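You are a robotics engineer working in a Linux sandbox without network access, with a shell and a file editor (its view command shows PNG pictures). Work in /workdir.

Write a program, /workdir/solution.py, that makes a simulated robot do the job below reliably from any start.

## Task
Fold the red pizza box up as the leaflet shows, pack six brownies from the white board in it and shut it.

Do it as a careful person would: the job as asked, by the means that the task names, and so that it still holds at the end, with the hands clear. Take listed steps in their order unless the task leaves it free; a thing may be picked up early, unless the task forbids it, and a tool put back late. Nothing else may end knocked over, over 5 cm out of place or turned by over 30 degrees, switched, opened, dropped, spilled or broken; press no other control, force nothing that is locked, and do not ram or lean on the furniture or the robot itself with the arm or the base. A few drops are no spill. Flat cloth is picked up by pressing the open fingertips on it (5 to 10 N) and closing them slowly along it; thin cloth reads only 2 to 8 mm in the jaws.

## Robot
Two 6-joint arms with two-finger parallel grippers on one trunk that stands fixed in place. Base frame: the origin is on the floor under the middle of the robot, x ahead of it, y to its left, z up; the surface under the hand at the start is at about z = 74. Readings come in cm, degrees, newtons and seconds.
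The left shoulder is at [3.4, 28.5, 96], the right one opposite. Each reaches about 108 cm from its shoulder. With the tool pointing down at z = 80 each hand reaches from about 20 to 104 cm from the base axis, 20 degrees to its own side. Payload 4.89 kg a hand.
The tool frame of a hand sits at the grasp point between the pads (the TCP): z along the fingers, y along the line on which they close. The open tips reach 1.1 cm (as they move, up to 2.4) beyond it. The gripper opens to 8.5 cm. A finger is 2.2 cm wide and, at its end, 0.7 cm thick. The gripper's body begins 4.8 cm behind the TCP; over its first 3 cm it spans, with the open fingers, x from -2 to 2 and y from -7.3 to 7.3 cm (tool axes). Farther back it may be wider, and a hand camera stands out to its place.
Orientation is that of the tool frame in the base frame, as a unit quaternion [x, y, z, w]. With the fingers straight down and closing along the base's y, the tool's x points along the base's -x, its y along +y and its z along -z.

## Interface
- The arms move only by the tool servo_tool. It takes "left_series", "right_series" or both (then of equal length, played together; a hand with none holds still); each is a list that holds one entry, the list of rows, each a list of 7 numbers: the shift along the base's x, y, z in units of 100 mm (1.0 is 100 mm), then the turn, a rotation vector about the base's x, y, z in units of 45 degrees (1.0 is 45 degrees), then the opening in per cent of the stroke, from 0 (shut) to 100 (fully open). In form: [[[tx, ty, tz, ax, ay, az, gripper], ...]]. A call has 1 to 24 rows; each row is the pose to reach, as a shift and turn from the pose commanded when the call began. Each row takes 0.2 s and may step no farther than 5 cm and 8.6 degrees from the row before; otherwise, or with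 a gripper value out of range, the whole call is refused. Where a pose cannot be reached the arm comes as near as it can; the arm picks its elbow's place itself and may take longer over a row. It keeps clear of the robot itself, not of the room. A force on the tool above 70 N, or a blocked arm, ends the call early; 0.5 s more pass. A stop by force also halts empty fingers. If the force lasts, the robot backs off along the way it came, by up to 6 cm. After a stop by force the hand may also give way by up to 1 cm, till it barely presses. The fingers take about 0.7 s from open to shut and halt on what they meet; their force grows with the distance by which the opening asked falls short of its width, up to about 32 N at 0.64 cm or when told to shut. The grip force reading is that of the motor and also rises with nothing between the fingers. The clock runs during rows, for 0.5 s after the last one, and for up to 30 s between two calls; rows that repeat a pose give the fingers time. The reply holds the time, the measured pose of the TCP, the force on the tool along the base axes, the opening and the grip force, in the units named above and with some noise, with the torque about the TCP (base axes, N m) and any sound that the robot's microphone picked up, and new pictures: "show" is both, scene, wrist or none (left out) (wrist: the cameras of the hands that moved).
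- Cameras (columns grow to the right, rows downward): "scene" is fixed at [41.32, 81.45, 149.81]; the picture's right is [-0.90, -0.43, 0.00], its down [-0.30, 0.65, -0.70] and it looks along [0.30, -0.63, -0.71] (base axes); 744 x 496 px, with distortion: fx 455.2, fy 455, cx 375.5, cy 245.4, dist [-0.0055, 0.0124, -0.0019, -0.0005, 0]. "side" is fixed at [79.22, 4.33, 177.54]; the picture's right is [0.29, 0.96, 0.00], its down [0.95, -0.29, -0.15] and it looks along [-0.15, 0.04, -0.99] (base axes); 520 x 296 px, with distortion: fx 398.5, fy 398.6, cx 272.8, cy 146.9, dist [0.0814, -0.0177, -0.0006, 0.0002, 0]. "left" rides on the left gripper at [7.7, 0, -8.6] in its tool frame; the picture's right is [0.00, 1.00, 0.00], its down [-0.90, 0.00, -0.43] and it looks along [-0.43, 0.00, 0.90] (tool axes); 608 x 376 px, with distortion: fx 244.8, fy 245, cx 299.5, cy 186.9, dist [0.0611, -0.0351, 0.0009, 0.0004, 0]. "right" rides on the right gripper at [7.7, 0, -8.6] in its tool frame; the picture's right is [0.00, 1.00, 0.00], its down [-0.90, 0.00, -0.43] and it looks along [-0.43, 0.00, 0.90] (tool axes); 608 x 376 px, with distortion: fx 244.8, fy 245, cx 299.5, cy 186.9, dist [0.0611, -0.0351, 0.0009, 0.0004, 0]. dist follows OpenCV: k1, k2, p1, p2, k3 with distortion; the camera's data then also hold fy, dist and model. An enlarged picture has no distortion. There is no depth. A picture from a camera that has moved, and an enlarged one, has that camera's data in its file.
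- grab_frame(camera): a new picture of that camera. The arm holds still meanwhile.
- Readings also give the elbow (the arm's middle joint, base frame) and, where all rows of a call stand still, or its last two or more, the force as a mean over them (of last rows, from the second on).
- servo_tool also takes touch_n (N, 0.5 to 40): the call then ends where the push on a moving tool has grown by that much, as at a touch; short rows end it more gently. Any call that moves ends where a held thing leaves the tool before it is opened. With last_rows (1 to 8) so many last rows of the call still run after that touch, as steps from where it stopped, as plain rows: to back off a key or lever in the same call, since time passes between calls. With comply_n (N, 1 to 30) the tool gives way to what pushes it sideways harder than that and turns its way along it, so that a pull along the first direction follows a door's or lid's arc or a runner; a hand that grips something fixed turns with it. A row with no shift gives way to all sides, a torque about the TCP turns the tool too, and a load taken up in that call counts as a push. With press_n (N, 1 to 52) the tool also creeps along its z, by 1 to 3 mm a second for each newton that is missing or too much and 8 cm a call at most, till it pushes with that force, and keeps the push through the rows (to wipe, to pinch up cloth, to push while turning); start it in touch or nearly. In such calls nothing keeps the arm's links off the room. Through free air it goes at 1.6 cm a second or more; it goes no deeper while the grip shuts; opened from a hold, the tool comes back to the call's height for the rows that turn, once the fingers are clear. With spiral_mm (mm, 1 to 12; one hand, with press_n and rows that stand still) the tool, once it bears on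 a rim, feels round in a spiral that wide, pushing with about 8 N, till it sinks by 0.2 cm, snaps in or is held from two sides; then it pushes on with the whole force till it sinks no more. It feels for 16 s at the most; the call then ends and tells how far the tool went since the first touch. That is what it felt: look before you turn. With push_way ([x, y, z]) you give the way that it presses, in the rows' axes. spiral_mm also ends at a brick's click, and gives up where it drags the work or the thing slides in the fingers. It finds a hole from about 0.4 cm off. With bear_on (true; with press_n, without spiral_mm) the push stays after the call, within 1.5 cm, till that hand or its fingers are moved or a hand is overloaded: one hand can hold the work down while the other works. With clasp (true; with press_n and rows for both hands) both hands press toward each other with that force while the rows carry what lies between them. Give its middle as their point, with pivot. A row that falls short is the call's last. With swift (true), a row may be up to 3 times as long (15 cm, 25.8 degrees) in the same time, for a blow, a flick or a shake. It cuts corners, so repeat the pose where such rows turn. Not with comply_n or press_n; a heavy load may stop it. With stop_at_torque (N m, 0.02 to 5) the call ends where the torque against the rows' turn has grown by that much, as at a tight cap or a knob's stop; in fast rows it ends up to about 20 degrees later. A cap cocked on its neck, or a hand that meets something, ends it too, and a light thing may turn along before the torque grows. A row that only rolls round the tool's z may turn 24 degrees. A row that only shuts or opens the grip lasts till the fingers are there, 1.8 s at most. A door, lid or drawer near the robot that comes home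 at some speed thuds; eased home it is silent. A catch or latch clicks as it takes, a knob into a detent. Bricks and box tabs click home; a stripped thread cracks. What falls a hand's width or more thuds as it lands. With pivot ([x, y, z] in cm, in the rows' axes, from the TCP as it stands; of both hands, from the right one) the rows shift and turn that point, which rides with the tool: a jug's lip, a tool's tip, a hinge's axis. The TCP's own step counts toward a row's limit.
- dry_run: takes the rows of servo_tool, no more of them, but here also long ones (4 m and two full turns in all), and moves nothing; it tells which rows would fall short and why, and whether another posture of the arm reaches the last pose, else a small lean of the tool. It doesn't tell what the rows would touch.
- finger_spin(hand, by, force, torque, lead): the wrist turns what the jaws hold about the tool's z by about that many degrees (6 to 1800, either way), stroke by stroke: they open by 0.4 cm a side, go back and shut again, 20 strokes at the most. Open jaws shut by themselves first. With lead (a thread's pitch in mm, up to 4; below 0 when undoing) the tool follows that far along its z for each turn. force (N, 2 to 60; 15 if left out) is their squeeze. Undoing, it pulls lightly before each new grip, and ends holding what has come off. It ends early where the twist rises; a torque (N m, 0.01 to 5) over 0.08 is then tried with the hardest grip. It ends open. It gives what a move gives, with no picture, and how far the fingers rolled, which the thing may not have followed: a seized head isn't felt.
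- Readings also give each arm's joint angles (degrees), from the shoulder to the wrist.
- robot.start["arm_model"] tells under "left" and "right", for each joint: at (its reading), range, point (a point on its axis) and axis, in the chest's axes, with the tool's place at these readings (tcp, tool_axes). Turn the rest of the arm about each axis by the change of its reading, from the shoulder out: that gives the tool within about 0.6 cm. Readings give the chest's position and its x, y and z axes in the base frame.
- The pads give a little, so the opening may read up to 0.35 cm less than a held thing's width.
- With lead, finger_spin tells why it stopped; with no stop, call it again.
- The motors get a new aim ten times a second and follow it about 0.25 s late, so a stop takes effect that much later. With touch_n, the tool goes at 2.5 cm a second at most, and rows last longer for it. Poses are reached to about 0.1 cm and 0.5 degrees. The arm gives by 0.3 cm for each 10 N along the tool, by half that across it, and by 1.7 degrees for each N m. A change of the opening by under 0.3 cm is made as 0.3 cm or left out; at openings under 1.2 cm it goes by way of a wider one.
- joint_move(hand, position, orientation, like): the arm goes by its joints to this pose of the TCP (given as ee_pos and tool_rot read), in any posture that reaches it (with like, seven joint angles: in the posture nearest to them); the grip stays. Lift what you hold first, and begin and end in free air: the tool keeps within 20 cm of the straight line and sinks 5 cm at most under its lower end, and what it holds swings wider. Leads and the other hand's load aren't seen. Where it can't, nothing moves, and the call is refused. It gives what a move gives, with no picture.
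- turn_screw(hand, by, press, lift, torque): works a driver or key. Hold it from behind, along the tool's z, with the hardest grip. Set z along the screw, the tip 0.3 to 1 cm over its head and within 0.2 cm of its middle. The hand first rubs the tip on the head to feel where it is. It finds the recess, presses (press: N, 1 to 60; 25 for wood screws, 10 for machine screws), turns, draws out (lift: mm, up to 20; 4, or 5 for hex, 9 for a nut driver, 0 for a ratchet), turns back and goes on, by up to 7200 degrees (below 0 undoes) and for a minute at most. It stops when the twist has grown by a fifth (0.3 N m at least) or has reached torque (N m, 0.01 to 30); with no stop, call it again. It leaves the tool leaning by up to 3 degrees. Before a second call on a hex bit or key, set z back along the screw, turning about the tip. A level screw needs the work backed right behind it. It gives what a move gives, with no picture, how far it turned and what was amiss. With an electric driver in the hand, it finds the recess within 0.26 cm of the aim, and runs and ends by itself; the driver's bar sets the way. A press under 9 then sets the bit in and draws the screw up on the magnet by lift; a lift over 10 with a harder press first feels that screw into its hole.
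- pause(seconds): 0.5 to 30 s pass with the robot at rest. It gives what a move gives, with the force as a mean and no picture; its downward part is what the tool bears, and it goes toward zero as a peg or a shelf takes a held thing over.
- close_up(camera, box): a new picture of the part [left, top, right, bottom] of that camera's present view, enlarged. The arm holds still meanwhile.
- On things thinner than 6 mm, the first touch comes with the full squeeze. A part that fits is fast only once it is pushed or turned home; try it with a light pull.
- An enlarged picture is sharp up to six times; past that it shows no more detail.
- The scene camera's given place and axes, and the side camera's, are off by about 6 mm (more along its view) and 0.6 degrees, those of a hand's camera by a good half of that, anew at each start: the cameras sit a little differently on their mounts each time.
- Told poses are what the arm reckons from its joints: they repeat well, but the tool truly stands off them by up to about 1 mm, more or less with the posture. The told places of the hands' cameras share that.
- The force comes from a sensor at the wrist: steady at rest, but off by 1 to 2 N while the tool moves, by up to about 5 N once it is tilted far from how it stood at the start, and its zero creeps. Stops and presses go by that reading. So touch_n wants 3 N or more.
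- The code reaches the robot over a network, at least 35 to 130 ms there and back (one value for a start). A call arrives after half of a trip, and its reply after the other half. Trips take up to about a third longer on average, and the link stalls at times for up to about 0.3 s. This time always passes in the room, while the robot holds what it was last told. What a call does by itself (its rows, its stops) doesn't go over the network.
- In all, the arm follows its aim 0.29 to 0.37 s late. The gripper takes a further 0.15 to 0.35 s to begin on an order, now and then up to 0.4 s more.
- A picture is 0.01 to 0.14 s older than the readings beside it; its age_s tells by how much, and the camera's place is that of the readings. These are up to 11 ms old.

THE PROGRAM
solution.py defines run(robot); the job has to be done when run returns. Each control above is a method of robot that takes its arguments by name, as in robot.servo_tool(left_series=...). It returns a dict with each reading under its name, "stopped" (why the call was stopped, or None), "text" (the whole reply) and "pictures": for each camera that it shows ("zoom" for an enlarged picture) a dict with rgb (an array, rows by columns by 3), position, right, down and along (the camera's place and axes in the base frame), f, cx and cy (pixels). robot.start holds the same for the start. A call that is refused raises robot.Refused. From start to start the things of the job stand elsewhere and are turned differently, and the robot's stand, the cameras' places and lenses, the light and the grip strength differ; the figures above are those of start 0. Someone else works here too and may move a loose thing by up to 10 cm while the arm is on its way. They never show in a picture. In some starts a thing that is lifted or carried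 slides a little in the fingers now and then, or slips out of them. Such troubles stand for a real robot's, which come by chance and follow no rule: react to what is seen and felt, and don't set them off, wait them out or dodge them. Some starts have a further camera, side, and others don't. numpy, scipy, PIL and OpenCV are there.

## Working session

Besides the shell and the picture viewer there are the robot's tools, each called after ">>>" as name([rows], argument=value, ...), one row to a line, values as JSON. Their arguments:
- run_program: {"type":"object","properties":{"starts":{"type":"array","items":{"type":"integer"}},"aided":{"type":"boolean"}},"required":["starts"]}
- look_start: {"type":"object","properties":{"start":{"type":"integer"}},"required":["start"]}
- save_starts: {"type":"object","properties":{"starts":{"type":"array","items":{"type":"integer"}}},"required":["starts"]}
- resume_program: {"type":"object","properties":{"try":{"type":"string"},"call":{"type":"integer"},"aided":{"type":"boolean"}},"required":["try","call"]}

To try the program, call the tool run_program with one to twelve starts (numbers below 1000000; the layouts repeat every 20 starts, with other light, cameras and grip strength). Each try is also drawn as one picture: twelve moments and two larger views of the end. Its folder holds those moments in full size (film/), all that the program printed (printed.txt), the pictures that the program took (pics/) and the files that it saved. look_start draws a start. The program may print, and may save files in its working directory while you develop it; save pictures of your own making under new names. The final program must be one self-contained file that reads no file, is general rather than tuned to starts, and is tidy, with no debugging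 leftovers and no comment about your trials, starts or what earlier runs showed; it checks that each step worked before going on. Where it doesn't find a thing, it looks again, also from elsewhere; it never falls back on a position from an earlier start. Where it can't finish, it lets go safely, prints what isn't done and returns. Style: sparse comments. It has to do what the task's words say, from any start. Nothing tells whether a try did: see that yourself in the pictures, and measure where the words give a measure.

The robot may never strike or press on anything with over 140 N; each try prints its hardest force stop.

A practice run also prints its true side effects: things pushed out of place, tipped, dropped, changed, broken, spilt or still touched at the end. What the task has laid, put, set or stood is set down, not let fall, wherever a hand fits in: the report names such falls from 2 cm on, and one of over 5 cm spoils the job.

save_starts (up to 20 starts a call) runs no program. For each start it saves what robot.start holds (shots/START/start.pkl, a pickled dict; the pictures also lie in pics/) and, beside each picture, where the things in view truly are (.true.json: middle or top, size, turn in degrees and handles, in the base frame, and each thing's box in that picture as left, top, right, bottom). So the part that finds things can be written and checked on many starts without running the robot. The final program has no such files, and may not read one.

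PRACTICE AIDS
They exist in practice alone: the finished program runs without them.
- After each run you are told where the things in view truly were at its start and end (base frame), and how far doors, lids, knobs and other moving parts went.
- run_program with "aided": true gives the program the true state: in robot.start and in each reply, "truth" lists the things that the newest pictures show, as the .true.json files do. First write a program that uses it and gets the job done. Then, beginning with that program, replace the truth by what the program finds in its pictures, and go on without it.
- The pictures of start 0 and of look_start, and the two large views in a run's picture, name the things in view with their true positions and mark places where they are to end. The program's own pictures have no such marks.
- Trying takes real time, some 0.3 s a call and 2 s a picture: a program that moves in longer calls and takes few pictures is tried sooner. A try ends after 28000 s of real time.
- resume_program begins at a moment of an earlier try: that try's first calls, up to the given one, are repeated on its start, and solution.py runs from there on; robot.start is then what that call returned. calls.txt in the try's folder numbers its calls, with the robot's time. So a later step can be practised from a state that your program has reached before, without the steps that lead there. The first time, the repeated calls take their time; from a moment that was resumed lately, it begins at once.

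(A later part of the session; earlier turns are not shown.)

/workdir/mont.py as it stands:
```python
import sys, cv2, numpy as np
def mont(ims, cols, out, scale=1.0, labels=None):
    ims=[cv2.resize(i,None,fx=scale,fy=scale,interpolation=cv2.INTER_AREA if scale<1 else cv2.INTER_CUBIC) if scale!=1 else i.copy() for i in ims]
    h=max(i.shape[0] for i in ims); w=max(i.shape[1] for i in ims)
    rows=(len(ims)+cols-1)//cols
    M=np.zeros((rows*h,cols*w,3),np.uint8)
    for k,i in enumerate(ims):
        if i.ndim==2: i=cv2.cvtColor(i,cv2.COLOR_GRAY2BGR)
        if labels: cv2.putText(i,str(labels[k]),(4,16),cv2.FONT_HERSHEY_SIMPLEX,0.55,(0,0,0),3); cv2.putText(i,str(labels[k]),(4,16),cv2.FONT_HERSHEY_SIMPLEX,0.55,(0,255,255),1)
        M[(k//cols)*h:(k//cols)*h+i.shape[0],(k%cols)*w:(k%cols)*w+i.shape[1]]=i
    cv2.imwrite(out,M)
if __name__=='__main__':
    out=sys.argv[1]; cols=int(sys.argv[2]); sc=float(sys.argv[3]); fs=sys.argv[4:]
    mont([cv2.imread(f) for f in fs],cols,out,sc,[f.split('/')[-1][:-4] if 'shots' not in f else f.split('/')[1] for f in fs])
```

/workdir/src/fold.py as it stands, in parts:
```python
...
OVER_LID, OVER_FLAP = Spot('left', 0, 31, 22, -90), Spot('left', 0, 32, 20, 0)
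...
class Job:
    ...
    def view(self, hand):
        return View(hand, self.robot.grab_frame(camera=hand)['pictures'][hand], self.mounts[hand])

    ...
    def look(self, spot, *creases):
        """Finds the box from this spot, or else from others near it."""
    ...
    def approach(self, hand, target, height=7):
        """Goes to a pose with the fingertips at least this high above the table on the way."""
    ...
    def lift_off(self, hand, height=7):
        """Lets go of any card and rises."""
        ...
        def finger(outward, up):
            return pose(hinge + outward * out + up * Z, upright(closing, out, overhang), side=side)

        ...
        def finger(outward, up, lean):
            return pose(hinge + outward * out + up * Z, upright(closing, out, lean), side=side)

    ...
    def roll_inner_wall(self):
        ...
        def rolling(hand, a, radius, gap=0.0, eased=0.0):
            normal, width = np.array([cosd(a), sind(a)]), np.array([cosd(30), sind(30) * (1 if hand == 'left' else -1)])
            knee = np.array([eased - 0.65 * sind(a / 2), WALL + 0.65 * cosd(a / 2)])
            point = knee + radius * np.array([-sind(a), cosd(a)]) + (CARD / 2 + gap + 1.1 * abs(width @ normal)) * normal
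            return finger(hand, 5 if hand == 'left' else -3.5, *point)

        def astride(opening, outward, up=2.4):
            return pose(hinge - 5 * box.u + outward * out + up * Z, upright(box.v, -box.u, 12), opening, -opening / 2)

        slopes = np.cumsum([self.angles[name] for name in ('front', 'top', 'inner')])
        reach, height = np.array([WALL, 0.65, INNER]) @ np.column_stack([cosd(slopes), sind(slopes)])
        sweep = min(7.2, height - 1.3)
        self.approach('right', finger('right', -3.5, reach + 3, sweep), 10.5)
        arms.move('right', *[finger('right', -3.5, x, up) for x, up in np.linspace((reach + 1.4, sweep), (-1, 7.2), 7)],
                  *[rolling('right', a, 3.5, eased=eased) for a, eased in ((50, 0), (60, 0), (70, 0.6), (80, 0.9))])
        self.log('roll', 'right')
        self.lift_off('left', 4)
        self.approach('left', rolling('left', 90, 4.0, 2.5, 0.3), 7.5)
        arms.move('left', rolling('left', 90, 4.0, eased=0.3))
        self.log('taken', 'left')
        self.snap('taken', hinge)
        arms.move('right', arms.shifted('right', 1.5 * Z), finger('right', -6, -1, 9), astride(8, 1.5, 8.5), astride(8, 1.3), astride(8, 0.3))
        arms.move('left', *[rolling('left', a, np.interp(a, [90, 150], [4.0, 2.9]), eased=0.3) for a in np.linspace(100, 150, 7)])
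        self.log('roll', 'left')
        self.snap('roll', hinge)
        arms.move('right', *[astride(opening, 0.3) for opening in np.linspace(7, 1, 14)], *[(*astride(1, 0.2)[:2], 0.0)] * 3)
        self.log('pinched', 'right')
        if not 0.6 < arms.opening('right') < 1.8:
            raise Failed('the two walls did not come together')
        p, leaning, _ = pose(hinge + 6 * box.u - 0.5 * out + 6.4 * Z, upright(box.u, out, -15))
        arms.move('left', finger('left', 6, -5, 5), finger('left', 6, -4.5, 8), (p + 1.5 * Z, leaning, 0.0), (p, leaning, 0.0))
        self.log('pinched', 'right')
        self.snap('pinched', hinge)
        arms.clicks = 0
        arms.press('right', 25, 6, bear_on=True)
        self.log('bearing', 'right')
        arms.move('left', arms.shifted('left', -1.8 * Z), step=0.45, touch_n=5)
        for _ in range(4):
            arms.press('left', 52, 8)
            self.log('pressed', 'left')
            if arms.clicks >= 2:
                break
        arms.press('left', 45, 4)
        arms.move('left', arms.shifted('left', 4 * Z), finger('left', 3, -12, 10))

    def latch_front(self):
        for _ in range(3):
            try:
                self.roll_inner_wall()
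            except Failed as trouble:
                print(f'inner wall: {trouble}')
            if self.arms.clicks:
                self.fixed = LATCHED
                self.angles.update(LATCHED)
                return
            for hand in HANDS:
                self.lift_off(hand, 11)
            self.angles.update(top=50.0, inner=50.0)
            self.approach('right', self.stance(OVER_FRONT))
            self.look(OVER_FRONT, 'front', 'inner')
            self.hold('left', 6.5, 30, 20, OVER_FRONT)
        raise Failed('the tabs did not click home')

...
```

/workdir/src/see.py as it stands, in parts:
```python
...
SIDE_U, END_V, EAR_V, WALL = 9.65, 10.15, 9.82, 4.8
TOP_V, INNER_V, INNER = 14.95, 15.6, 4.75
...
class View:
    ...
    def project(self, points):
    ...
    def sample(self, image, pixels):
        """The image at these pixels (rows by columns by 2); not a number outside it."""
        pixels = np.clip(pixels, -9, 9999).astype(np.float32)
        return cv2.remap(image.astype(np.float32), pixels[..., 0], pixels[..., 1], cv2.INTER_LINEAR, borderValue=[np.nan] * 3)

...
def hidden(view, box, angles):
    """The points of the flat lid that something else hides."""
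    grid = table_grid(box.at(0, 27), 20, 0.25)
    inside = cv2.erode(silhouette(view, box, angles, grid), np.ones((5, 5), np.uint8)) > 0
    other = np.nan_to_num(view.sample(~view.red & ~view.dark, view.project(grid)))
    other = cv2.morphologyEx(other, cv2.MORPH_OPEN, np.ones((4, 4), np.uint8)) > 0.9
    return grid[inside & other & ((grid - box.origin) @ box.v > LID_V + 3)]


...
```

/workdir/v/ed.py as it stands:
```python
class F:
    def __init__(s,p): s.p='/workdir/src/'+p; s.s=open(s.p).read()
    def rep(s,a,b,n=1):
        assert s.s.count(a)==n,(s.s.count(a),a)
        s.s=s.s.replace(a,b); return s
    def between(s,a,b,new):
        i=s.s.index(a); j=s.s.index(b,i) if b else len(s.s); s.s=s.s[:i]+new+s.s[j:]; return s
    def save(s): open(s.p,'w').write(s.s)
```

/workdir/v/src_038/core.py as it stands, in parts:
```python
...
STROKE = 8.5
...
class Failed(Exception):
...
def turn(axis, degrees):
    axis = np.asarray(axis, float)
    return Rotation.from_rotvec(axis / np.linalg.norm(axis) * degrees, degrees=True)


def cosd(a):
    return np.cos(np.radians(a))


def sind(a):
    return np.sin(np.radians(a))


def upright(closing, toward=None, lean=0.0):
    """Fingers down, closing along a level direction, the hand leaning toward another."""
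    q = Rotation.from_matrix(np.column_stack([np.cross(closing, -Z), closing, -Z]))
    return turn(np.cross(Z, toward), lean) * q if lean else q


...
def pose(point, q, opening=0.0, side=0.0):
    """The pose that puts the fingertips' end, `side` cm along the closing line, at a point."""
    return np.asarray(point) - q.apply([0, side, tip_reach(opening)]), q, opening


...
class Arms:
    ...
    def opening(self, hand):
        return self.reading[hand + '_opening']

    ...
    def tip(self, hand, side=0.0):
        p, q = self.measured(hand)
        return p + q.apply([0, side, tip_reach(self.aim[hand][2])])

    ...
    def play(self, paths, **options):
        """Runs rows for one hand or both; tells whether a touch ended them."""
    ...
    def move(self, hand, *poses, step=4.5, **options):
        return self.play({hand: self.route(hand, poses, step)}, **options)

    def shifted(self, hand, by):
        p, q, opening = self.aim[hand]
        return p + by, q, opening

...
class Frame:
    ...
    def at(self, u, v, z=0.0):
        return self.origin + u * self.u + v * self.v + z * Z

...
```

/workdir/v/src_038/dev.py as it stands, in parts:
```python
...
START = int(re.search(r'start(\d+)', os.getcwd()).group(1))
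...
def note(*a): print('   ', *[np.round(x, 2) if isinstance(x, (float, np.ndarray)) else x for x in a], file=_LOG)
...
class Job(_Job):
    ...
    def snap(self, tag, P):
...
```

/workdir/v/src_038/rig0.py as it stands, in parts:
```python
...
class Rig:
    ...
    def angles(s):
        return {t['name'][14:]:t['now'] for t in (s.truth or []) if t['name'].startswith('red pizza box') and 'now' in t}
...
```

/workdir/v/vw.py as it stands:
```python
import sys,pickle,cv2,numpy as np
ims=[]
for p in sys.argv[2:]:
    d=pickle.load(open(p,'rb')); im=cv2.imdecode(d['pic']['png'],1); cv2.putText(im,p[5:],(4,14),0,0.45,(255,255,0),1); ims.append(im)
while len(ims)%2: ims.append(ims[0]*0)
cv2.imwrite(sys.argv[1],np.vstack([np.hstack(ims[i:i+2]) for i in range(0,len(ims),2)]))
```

```bash
cd /workdir && python3 mont.py v/a.png 3 0.7 runs/040_start0/film/00_0s.png runs/040_start0/film/04_87s.png runs/040_start0/film/06_134s.png $(ls runs/040_start13/film/*.png | sed -n '1p;5p;7p'); cd v; python3 vw.py b.png ../runs/040_start13/view011.pkl ../runs/040_start13/view012.pkl ../runs/040_start13/view014.pkl ../runs/040_start13/view016.pkl ../runs/040_start18/view011.pkl ../runs/040_start18/view012.pkl; sed -n 10,40p ../runs/040_start13/log.txt | cut -c1-170
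```

```text
21 bear r tip=[-0.09 -3.54  0.76] F=[-3.7 -0.3 44.8] op=2.83 gf=13.5 oF=[ 0.  0. -0.] 
21 look#10 l [52.91 15.37] -16.8 q=133/162=0.82 d=0.07 err=[ 0.11 -0.03] 0.2 
25 look#11 l [52.87 15.35] -16.7 q=182/217=0.84 d=0.05 err=[ 0.07 -0.05] 0.3 
    hidden 123
31 nudged l tip=[14.95 30.55  0.5 ] F=[-1.2 -0.8  0.5] op=3.56 gf=0.0 oF=[-4.  3. 43.] 
36 look#12 l [52.84 15.33] -16.7 q=186/218=0.85 d=0.05 err=[ 0.04 -0.07] 0.3 
    hidden 20
42 nudged l tip=[14.77 30.34  0.45] F=[-0.7 -0.8  0.1] op=3.53 gf=0.1 oF=[-4.  2. 43.] 
46 look#13 l [52.84 15.29] -16.7 q=188/217=0.87 d=0.05 err=[ 0.04 -0.01] 0.3 
    hidden 12
52 nudged l tip=[14.72 30.62  0.5 ] F=[-0.6 -0.2  0. ] op=3.47 gf=0.1 oF=[-4.  2. 44.] 
57 look#14 l [52.91 15.34] -16.7 q=189/217=0.87 d=0.05 err=[0.11 0.04] 0.3 
    hidden 8
63 nudged l tip=[14.7  30.82  0.5 ] F=[-0.6 -0.1  0.6] op=3.47 gf=0.0 oF=[-4.  3. 43.] 
69 card l tip=[-8.76  1.04  0.33] F=[ 0.1 -0.1  0.4] op=0.0 gf=27.0 oF=[-3.  4. 42.] stopped in row 5 (left hand): the force on the tool changed 
72 table l tip=[-15.09   0.97   0.  ] F=[-7.  -0.9  7.4] op=0.0 gf=27.6 oF=[-3.  4. 42.] 
74 edge l tip=[-14.99   0.98   0.01] F=[-16.2  -0.2  10.8] op=0.0 gf=27.0 oF=[-2.  4. 42.] 
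76 risen l tip=[-13.94   1.02   2.12] F=[-17.4  -0.5   2.7] op=0.0 gf=27.4 oF=[ 2.  2. 42.] 
    felt -0.6 15
82 peak l tip=[-7.46  1.    2.74] F=[-5.1 -0.3  1.7] op=0.0 gf=27.0 oF=[ 1.  1. 43.] 
91 look#15 l [53.13 15.3 ] -17.4 q=108/142=0.76 d=0.09 err=[0.03 0.1 ] -0.4 NW=78/77
96 wall held l tip=[-10.     4.02   2.35] F=[ 1.3 -0.1  0.5] op=0.28 gf=29.1 oF=[ 1.  0. 42.] 
106 look#16 l [48.08 11.43] -0.2 q=133/150=0.89 d=0.08 err=[0.08 0.13] -0.2 
108 look#17 l [48.11 11.38] -0.1 q=142/150=0.95 d=0.07 err=[0.11 0.08] -0.1 
112 bear r tip=[-0.07 -3.51  0.76] F=[-1.3  5.8 41.7] op=3.16 gf=5.6 oF=[ 0. -0.  0.] 
112 look#18 l [48.09 11.36] -0.1 q=131/150=0.87 d=0.07 err=[-0.01  0.06] -0.1 
116 card l tip=[8.63 1.01 0.31] F=[ 0.  -0.5  0.8] op=0.0 gf=28.0 oF=[-1.  6. 41.] stopped in row 6 (left hand): the force on the tool changed 
119 table l tip=[15.12  0.97  0.01] F=[2.7 0.5 3.7] op=0.0 gf=27.3 oF=[-1.  6. 41.] 
121 edge l tip=[14.87  0.99  0.01] F=[15.6 -0.3  1. ] op=0.0 gf=27.1 oF=[-2.  5. 42.] 
124 risen l tip=[13.88  1.04  2.45] F=[14.8  2.2  1.8] op=0.0 gf=27.4 oF=[-4.  4. 43.] 
    felt -0.46 15
```

View /workdir/v/a.png

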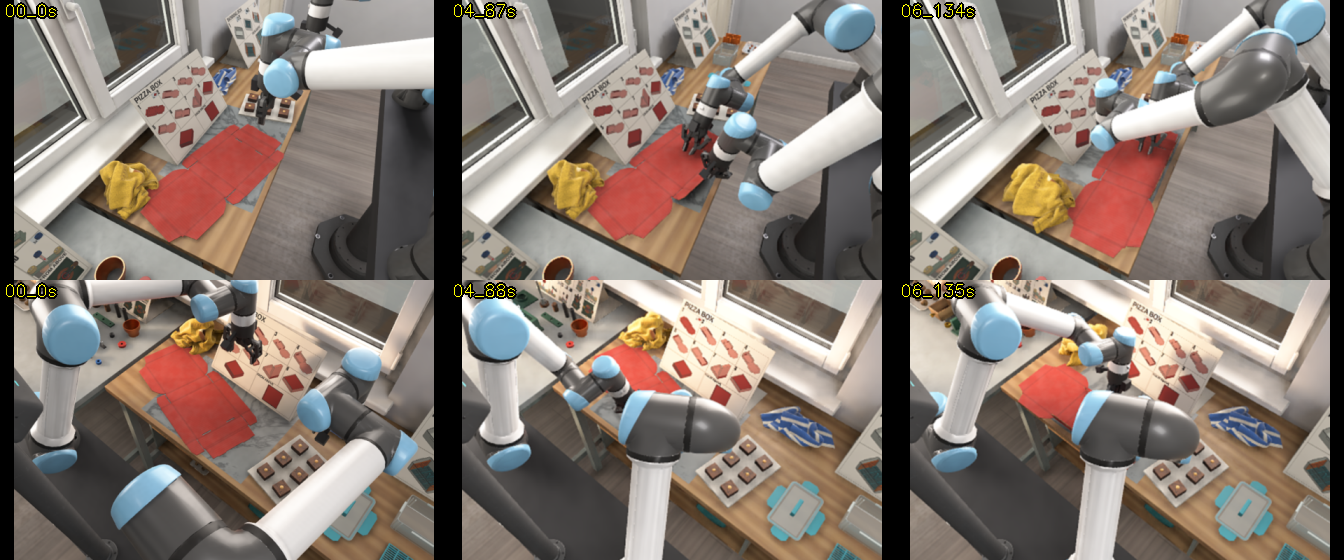

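View /workdir/v/b.png

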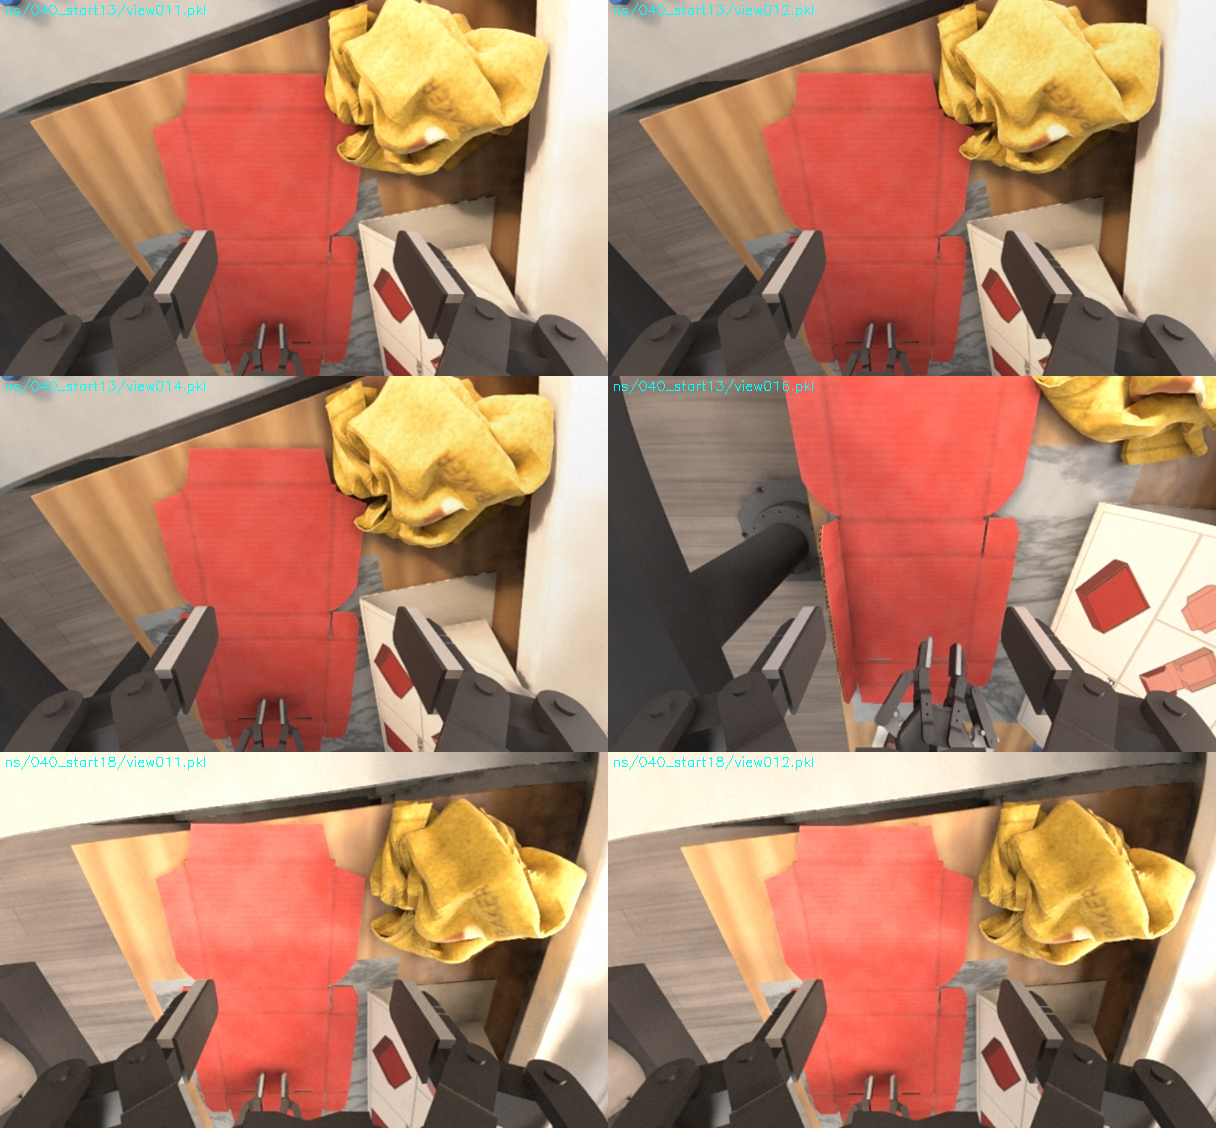

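```bash
cd /workdir && for d in runs/034_start*; do echo $d; grep -n -A14 -E "^[0-9.]+ roll r" $d/log.txt | cut -c1-190 | head -16; done; for s in 1 13 14 11; do echo 040 $s; grep -A7 -E "^[0-9.]+ roll r" runs/040_start$s/log.txt | cut -c1-190 | head -6; done
```

```text
runs/034_start1
runs/034_start11
47:168 roll r tip=[-3.46 -7.26  7.07] F=[-3.3  0.1 10.5] op=0.0 gf=23.0 oF=[-1.  4. 29.] 
48-172 taken l tip=[ 5.01 -5.85  6.85] F=[-2.6  3.5 16. ] op=0.0 gf=23.3 oF=[-1. -1.  1.] 
49-178 roll l tip=[ 5.1  -7.57  3.31] F=[1.1 4.9 7.8] op=0.0 gf=25.1 oF=[-2. -3.  0.] 
50-184 pinched r tip=[-4.97 -9.88  2.64] F=[ 0.7 -0.7  0.3] op=2.83 gf=25.0 oF=[-0.  0.  0.] 
51-186 pinched r tip=[-5.   -9.94  2.65] F=[ 0.4 -0.4 -0.6] op=1.51 gf=28.7 oF=[ 0. -0.  0.] 
52-188 bearing r tip=[ -4.88 -10.02   2.21] F=[-3.3 -7.  21.1] op=0.92 gf=33.1 oF=[ 0. -0.  0.] 
53-190 touch l tip=[ 5.95 -9.7   5.3 ] F=[0.2 0.1 0.7] op=0.0 gf=22.8 oF=[-5. -8. 26.] stopped in row 4 (left hand): the force on the tool changed 
54-192 pressed l tip=[ 5.98 -9.66  4.88] F=[-12.8   3.8  50.6] op=0.0 gf=23.3 oF=[-1. -7. 25.]  heard: click, click
55-194 pressed l tip=[ 6.   -9.66  4.86] F=[-11.4   2.9  45.1] op=0.0 gf=22.8 oF=[ 0. -5. 23.] 
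56-    [10] dragged: TOP=93 LF=90 FW=89 IN=86 RF=90 LS=90 [([63.3, 14.4, 74.2], 1.0, 0)]
57-    box [63.3 14.4 74. ] 0.93
58-217 bear r tip=[-0.02 18.    0.8 ] F=[-3.   4.2 38.1] op=3.08 gf=3.7 oF=[1. 1. 0.] 
59-220 table l tip=[-15.06  24.02  -0.11] F=[0.7 0.3 1. ] op=0.0 gf=26.4 oF=[-3.  4. 38.] 
60-222 edge l tip=[-13.58  23.97  -0.17] F=[-18.    2.1   3.5] op=0.0 gf=26.5 oF=[ 0.  3. 37.] 
61-224 risen l tip=[-12.44  23.99   1.68] F=[-16.8   1.4   3.2] op=0.0 gf=26.8 oF=[ 4.  2. 36.] 
runs/034_start31
47:173 roll r tip=[-3.43 -7.26  7.04] F=[1.1 0.1 9.7] op=0.0 gf=16.7 oF=[ 0.  1. 29.] 
48-178 taken l tip=[ 5.11 -5.8   6.86] F=[-2.9  2.4 17.6] op=0.0 gf=15.9 oF=[ 2. -0.  0.] 
49-184 roll l tip=[ 5.18 -7.53  3.5 ] F=[-0.9  4.8 12.8] op=0.0 gf=20.5 oF=[ 0. -3.  0.] 
50-190 pinched r tip=[-5.04 -9.86  2.56] F=[ 1.2 -0.5  0.1] op=2.93 gf=23.1 oF=[-1. -1.  0.] 
51-192 pinched r tip=[-5.06 -9.85  2.49] F=[ 1.1 -0.3 -0.3] op=1.63 gf=13.3 oF=[-1. -0.  1.] 
52-195 bearing r tip=[-4.94 -9.96  1.91] F=[-0.3 -6.9 19.1] op=0.91 gf=22.7 oF=[-1.  0.  0.] 
53-197 touch l tip=[ 5.97 -9.65  5.59] F=[-0.8  0.1  1.1] op=0.0 gf=20.0 oF=[-2. -7. 23.] stopped in row 4 (left hand): the force on the tool changed 
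54-199 pressed l tip=[ 6.01 -9.6   5.13] F=[-15.7   4.2  51.2] op=0.0 gf=15.5 oF=[ 0. -7. 25.]  heard: click, click
55-201 pressed l tip=[ 6.03 -9.61  5.13] F=[-13.8   3.6  45.3] op=0.0 gf=16.1 oF=[-0. -7. 25.] 
56-    [10] dragged: TOP=93 LF=90 FW=89 IN=86 RF=90 LS=90 [([63.4, 14.4, 74.2], 1.0, 0)]
57-    box [63.4 14.4 74. ] 0.65
58-223 bear r tip=[-0.13 18.03  0.74] F=[-0.2  4.9 36.9] op=3.12 gf=8.2 oF=[-1. -0. -0.] 
59-227 table l tip=[-15.07  23.97  -0.14] F=[-0.8  0.   0.5] op=0.0 gf=21.5 oF=[-0.  5. 38.] 
60-229 edge l tip=[-13.72  23.94  -0.08] F=[-16.2   1.3   5. ] op=0.0 gf=20.8 oF=[ 1.  4. 37.] 
61-232 risen l tip=[-12.68  23.96   1.63] F=[-15.6   1.    0.9] op=0.0 gf=21.0 oF=[ 4.  1. 38.] 
runs/034_start4
47:175 roll r tip=[-3.41 -7.2   7.04] F=[-2.8  1.3 10. ] op=0.0 gf=24.7 oF=[-2.  3. 30.] 
48-179 taken l tip=[ 5.05 -5.82  6.92] F=[-4.7  5.6 19.3] op=0.0 gf=24.7 oF=[-1.  1.  1.] 
49-186 roll l tip=[ 5.45 -7.09  4.83] F=[-0.9 17.1 38.7] op=0.0 gf=25.1 oF=[-1. -6.  0.] 
50-190 pinched r tip=[-4.98 -9.87  2.58] F=[-0.6 -0.6  1.2] op=2.52 gf=28.1 oF=[-0.  0. -0.] 
51-192 pinched r tip=[-4.95 -9.87  2.57] F=[-1.   0.2 -0.3] op=1.0 gf=22.7 oF=[-1. -0. -0.] 
52-194 bearing r tip=[-4.94 -9.86  2.53] F=[-6.2 -5.2 24.7] op=0.92 gf=32.8 oF=[-1. -0.  0.] 
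53-196 touch l tip=[ 5.95 -9.67  5.42] F=[-0.4 -0.1  0.5] op=0.0 gf=25.1 oF=[-6. -5. 25.] stopped in row 4 (left hand): the force on the tool changed 
54-198 pressed l tip=[ 6.01 -9.65  4.97] F=[-15.8   6.1  49.7] op=0.0 gf=24.5 oF=[-3. -5. 25.]  heard: click, click
55-200 pressed l tip=[ 6.03 -9.64  4.97] F=[-12.5   4.1  44.8] op=0.0 gf=24.8 oF=[-3. -4. 25.] 
56-    [10] dragged: TOP=93 LF=90 FW=89 IN=86 RF=90 LS=90 [([62.5, 5.8, 74.2], 0.0, 0)]
57-    box [62.5  5.8 74. ] 0.14
58-223 bear r tip=[-0.24 17.88  0.72] F=[-5.4  1.9 36.7] op=3.08 gf=6.7 oF=[ 0. -0. -0.] 
59-228 table l tip=[-14.91  24.01  -0.21] F=[-0.6 -0.3  0.1] op=0.0 gf=28.2 oF=[-6.  2. 39.] 
60-230 edge l tip=[-13.61  24.02  -0.24] F=[-15.    1.1   2.8] op=0.0 gf=27.2 oF=[-2.  1. 39.] 
61-233 risen l tip=[-12.53  24.07   1.5 ] F=[-14.8   2.9  -0.1] op=0.0 gf=28.8 oF=[ 1.  0. 38.] 
runs/034_start51
47:174 roll r tip=[-3.44 -7.16  7.07] F=[-1.8  0.9  9.8] op=0.0 gf=21.3 oF=[ 1.  2. 29.] 
48-179 taken l tip=[ 5.01 -5.8   6.95] F=[-5.1  4.6 18.1] op=0.0 gf=20.8 oF=[-1.  0.  1.] 
49-185 roll l tip=[ 5.15 -7.63  3.47] F=[0.2 2.4 9. ] op=0.0 gf=25.0 oF=[-1. -3. -1.] 
50-191 pinched r tip=[-5.03 -9.91  2.48] F=[ 0.5 -0.4  0.3] op=2.88 gf=26.1 oF=[-1. -1. -1.] 
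51-193 pinched r tip=[-5.07 -9.89  2.44] F=[-0.5 -0.5 -0.9] op=1.19 gf=18.3 oF=[-2. -1. -0.] 
52-195 bearing r tip=[-5.05 -9.94  2.16] F=[-6.1 -7.  24.7] op=0.94 gf=31.1 oF=[-1. -0. -1.] 
53-197 touch l tip=[ 5.89 -9.7   5.46] F=[-0.6 -0.4 -0.4] op=0.0 gf=20.6 oF=[-6. -7. 25.] stopped in row 4 (left hand): the force on the tool changed 
54-199 pressed l tip=[ 5.97 -9.64  5.  ] F=[-14.5   4.   50.1] op=0.0 gf=20.9 oF=[-3. -6. 24.]  heard: click, click
55-201 pressed l tip=[ 5.98 -9.64  5.01] F=[-11.6   2.   44.7] op=0.0 gf=20.7 oF=[-4. -6. 24.] 
56-    [10] dragged: TOP=93 LF=90 FW=89 IN=86 RF=90 LS=90 [([63.4, 14.4, 74.2], 0.0, 0)]
57-    box [63.4 14.4 74. ] 0.42
58-223 bear r tip=[-0.01 18.03  0.72] F=[-0.6  6.2 37.4] op=3.24 gf=5.4 oF=[-0. -0.  0.] 
59-227 table l tip=[-15.01  24.01  -0.17] F=[-0.3  0.4  0.1] op=0.0 gf=23.6 oF=[-0.  6. 37.] 
60-229 edge l tip=[-13.84  23.99  -0.18] F=[-19.3   3.4   3. ] op=0.0 gf=22.9 oF=[-0.  7. 37.] 
61-231 risen l tip=[-12.14  23.98   1.71] F=[-0.2  0.4 -0.9] op=0.0 gf=23.6 oF=[ 4.  4. 36.] 
runs/034_start7
47:176 roll r tip=[-3.48 -7.09  7.01] F=[ 0.9  0.8 10.5] op=0.0 gf=18.0 oF=[-0.  1. 29.] 
48-181 taken l tip=[ 5.03 -5.85  6.74] F=[-2.2  4.5 14.5] op=0.0 gf=17.4 oF=[ 2. -0.  1.] 
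49-187 roll l tip=[ 5.43 -7.15  4.82] F=[-0.1 16.9 43.7] op=0.0 gf=18.3 oF=[ 1. -6. -1.] 
50-192 pinched r tip=[-4.96 -9.86  2.6 ] F=[ 0.8 -0.6  0.3] op=2.57 gf=21.7 oF=[-0.  0.  0.] 
51-194 pinched r tip=[-4.99 -9.85  2.54] F=[ 0.5  0.2 -0.8] op=1.24 gf=17.5 oF=[0. 0. 0.] 
52-196 bearing r tip=[-4.94 -9.93  2.34] F=[-5.1 -7.9 24. ] op=0.93 gf=27.6 oF=[0. 0. 0.] 
53-198 touch l tip=[ 5.94 -9.69  5.44] F=[0.  0.6 0.9] op=0.0 gf=18.2 oF=[-4. -6. 24.] stopped in row 4 (left hand): the force on the tool changed 
54-200 pressed l tip=[ 5.98 -9.67  4.99] F=[-14.4   5.9  50.9] op=0.0 gf=18.0 oF=[-0. -7. 24.]  heard: click, click
55-202 pressed l tip=[ 6.   -9.67  5.  ] F=[-10.7   4.3  45.5] op=0.0 gf=18.0 oF=[-0. -7. 24.] 
56-    [10] dragged: TOP=93 LF=90 FW=89 IN=86 RF=90 LS=90 [([52.4, 6.6, 74.2], 1.0, 0)]
57-    box [52.4  6.6 74. ] 0.64
58-225 bear r tip=[-0.1  17.97  0.74] F=[-0.3  4.  36.7] op=3.13 gf=5.6 oF=[ 1. -0.  0.] 
59-229 table l tip=[-15.02  24.06  -0.19] F=[ 0.4 -0.1  0.3] op=0.0 gf=22.7 oF=[-1.  3. 38.] 
60-231 edge l tip=[-13.27  24.06  -0.24] F=[-13.7   3.1   3.3] op=0.0 gf=22.3 oF=[ 6.  1. 36.] 
61-234 risen l tip=[-12.21  24.11   1.62] F=[-14.7   4.1   0. ] op=0.0 gf=22.4 oF=[ 6. -2. 38.] 
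040 1
204 roll r tip=[-3.46 -7.14  7.11] F=[ 0.9 -1.7  9.4] op=0.0 gf=16.9 oF=[ 2.  3. 35.] 
209 taken l tip=[ 5.04 -5.81  6.89] F=[-1.7  5.4 19.1] op=0.0 gf=17.0 oF=[ 1. -2. -1.] 
    [1] taken: inner=74 top=6 NFE=92 front=88 FFE=94 FW=75 NW=76 FBE=91 ([52.9, 27.2, 74.1], 0.0, 0)
216 roll l tip=[ 5.12 -7.55  3.41] F=[ 3.1  7.2 10.9] op=0.0 gf=17.1 oF=[-1. -4. -0.] 
    [2] roll: NFE=90 inner=106 FFE=90 front=89 top=15 FW=82 NW=82 FBE=91 ([54.0, 26.3, 74.1], -8.0, 0)
220 pinched r tip=[-4.92 -9.92  2.55] F=[ 1.  -0.4 -0.9] op=4.12 gf=24.5 oF=[2. 1. 0.] 
040 13
247 roll r tip=[-3.45 -7.24  6.95] F=[-0.4 -0.7  9.7] op=0.0 gf=23.7 oF=[ 0.  3. 37.] 
252 taken l tip=[ 5.07 -5.88  6.58] F=[ 0.6  3.  10.3] op=0.0 gf=24.0 oF=[-1. -2. -1.] 
    [1] taken: inner=70 top=10 NFE=100 front=92 FFE=102 FW=76 NW=76 FBE=91 ([48.1, 11.1, 74.1], 0.0, 0)
258 roll l tip=[ 5.41 -7.1   4.74] F=[-1.  19.2 40.5] op=0.0 gf=24.6 oF=[ 0. -6. -2.] 
    [2] roll: NFE=98 inner=95 FFE=100 front=92 top=7 NW=81 FW=82 FBE=91 ([49.2, 10.6, 74.1], -8.0, 0)
264 pinched r tip=[-5.05 -9.88  2.56] F=[-0.4 -0.3 -1.2] op=2.91 gf=28.3 oF=[ 1. -1. -2.] 
040 14
198 roll r tip=[-3.56 -7.2   7.03] F=[-0.6 -0.3 12.5] op=0.0 gf=18.8 oF=[ 2.  3. 37.] 
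203 taken l tip=[ 5.05 -5.85  6.91] F=[-2.8  5.9 19.2] op=0.0 gf=19.0 oF=[-0. -1.  2.] 
    [1] taken: inner=76 top=5 NFE=93 front=87 FFE=92 FW=75 NW=75 FBE=91 ([46.3, 23.5, 74.1], 0.0, 0)
209 roll l tip=[ 5.12 -7.56  3.34] F=[1.5 6.1 8.7] op=0.0 gf=19.3 oF=[-2. -4.  1.] 
    [2] roll: NFE=90 inner=109 FFE=90 front=90 top=14 FW=82 NW=82 FBE=91 ([47.5, 22.7, 74.1], -8.0, 0)
213 pinched r tip=[-4.94 -9.88  2.55] F=[-0.3  0.  -0.6] op=4.03 gf=23.4 oF=[ 2.  1. -1.] 
040 11
217 roll r tip=[-3.5  -7.16  7.08] F=[-1.6 -0.5 11.7] op=0.0 gf=22.8 oF=[ 0.  3. 35.] 
222 taken l tip=[ 5.06 -5.88  6.65] F=[-2.8  3.3 12.3] op=0.0 gf=22.5 oF=[-1. -1.  1.] 
    [1] taken: inner=71 top=9 NFE=96 front=89 FFE=97 FW=75 NW=76 FBE=90 ([62.9, 23.3, 74.1], 0.0, 0)
228 roll l tip=[ 5.44 -7.02  4.57] F=[-0.2 17.9 35.9] op=0.0 gf=22.9 oF=[-1. -5.  1.] 
    [2] roll: NFE=99 inner=94 FFE=100 top=8 front=92 FW=82 NW=81 FBE=90 ([64.0, 22.5, 74.1], -7.0, 0)
235 pinched r tip=[-5.03 -9.91  2.68] F=[ 0.4 -0.5  0.7] op=2.83 gf=29.1 oF=[-0.  0.  0.] 
```

```bash
cd /workdir && cp -r src v/src_040 && python3 - <<'E'
import sys; sys.path.insert(0,'v')
from ed import F
f=F('fold.py')
f.between("        slopes = np.cumsum([self.angles[name] for name in ('front', 'top', 'inner')])", "        self.log('roll', 'left')", '''        def rolled(angles):
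            return [rolling('left', a, np.interp(a, [90, 150], [4.0, 2.9]), eased=0.3) for a in angles]

        slopes = np.cumsum([self.angles[name] for name in ('front', 'top', 'inner')])
        reach, height = np.array([WALL, 0.65, INNER]) @ np.column_stack([cosd(slopes), sind(slopes)])
        if slopes[2] < 115:
            sweep, handover = np.linspace((reach + 1.4, min(7.2, height - 1.3)), (-1, 7.2), 7), 90
            over = [rolling('right', a, 3.5, eased=eased) for a, eased in ((50, 0), (60, 0), (70, 0.6), (80, 0.9))]
        else:  # curled over already, so the front wall itself is pushed upright
            sweep, handover, over = np.linspace((WALL * cosd(slopes[0]) + 2, 1.2), (1.25, 3), 7), 120, []
        self.approach('right', finger('right', -3.5, *sweep[0] + [1.6, 0]), 10.5)
        arms.move('right', *[finger('right', -3.5, *point) for point in sweep], *over)
        self.log('roll', 'right')
        self.lift_off('left', 4)
        self.approach('left', rolling('left', 90, 4.0, 2.5, 0.3), 7.5)
        arms.move('left', *rolled(range(90, handover + 1, 10)))
        self.log('taken', 'left')
        self.snap('taken', hinge)
        arms.move('right', arms.shifted('right', (hinge[2] + 8.3 - arms.tip('right')[2]) * Z), finger('right', -6, -1, 9),
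                  astride(8, 1.5, 8.5), astride(8, 1.3), astride(8, 0.3))
        arms.move('left', *rolled(np.linspace(handover + 10, 150, 7)))
''')
f.rep("""        if not 0.6 < arms.opening('right') < 1.8:
            raise Failed('the two walls did not come together')
""","")
f.rep("""        self.snap('pinched', hinge)
        arms.clicks = 0
""","""        self.snap('pinched', hinge)
        if not 0.6 < arms.opening('right') < 2.4:
            raise Failed('the two walls did not come together')
        arms.clicks = 0
""")
f.rep("self.angles.update(top=50.0, inner=50.0)","self.angles.update(top=12.0, inner=55.0)")
f.save()
f=F('see.py')
f.rep("view.sample(~view.red & ~view.dark, view.project(grid))","view.sample((view.redness < 14) & ~view.dark, view.project(grid))")
f.save()
E
cat > src/m3.py <<'E'

_Job2 = Job
class Job(_Job2):
    aborted = False
    def log(self, tag, hand):
        super().log(tag, hand)
        if START == 11 and tag == 'pinched' and self.angles['front'] > 20 and not self.aborted:
            self.aborted = True
            raise Failed('test abort')
    def peek(self):
        b = self.box
        self.approach('left', pose(b.at(8, 30, 5), upright(b.v, -b.u, 30), STROKE)); self.view('left')
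    def bare_lid(self):
        if START not in (0, 13, 20, 33): return super().bare_lid()
        arms = self.arms
        note('hidden', len(hidden(self.look(OVER_LID._replace(u=5)), self.box, self.angles)))
        b = self.box; q = upright(b.v)
        self.peek()
        if START in (0, 13):
            for v in (25.5, 28, 30.5, 33):
                self.approach('left', pose(b.at(7.5, v, 0.48), q), 2)
                for u in (12.5, 14, 15.5):
                    arms.move('left', pose(b.at(u, v, 0.48), q), step=1); self.log('comb', 'left')
                arms.move('left', pose(b.at(9, v, 1.5), q))
        elif START == 20:
            self.approach('left', pose(b.at(7.5, 30, 0.48), q, 5.5), 2)
            for u in (12.5, 14, 15.5, 17):
                arms.move('left', pose(b.at(u, 30, 0.48), q, 5.5), step=1); self.log('wide', 'left')
            self.view('left')
            arms.move('left', pose(b.at(9, 30, 1.5), q, 5.5))
        else:
            self.approach('left', pose(b.at(7.5, 30.5, 0.48), q, 3.5), 2)
            arms.move('left', pose(b.at(14, 30.5, 0.48), q, 3.5), step=1); self.log('strip', 'left')
            p, q0, o = arms.aim['right']; c = b.at(0, -3.5, 0)
            rows = [(c + turn(Z, a).apply(p - c), turn(Z, a) * q0, o) for a in np.linspace(1, 10, 10)]
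            arms.play({'right': rows}, press_n=42, bear_on=True, push_way=[0, 0, -1])
            self.log('twisted', 'right'); self.log('strip', 'left'); self.view('left')
            arms.move('left', pose(b.at(9, 30.5, 1.5), q, 3.5))
        self.peek()
        note('hidden', len(hidden(self.look(OVER_LID._replace(u=5)), self.box, self.angles)))
E
./b.sh m0 && python3 v/mock.py | tail -3; ./b.sh m3
```

```text
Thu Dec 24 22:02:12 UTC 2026
pack 349 185
shut_lid 384 200
stand_back 385 201
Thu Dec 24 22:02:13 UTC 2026
```

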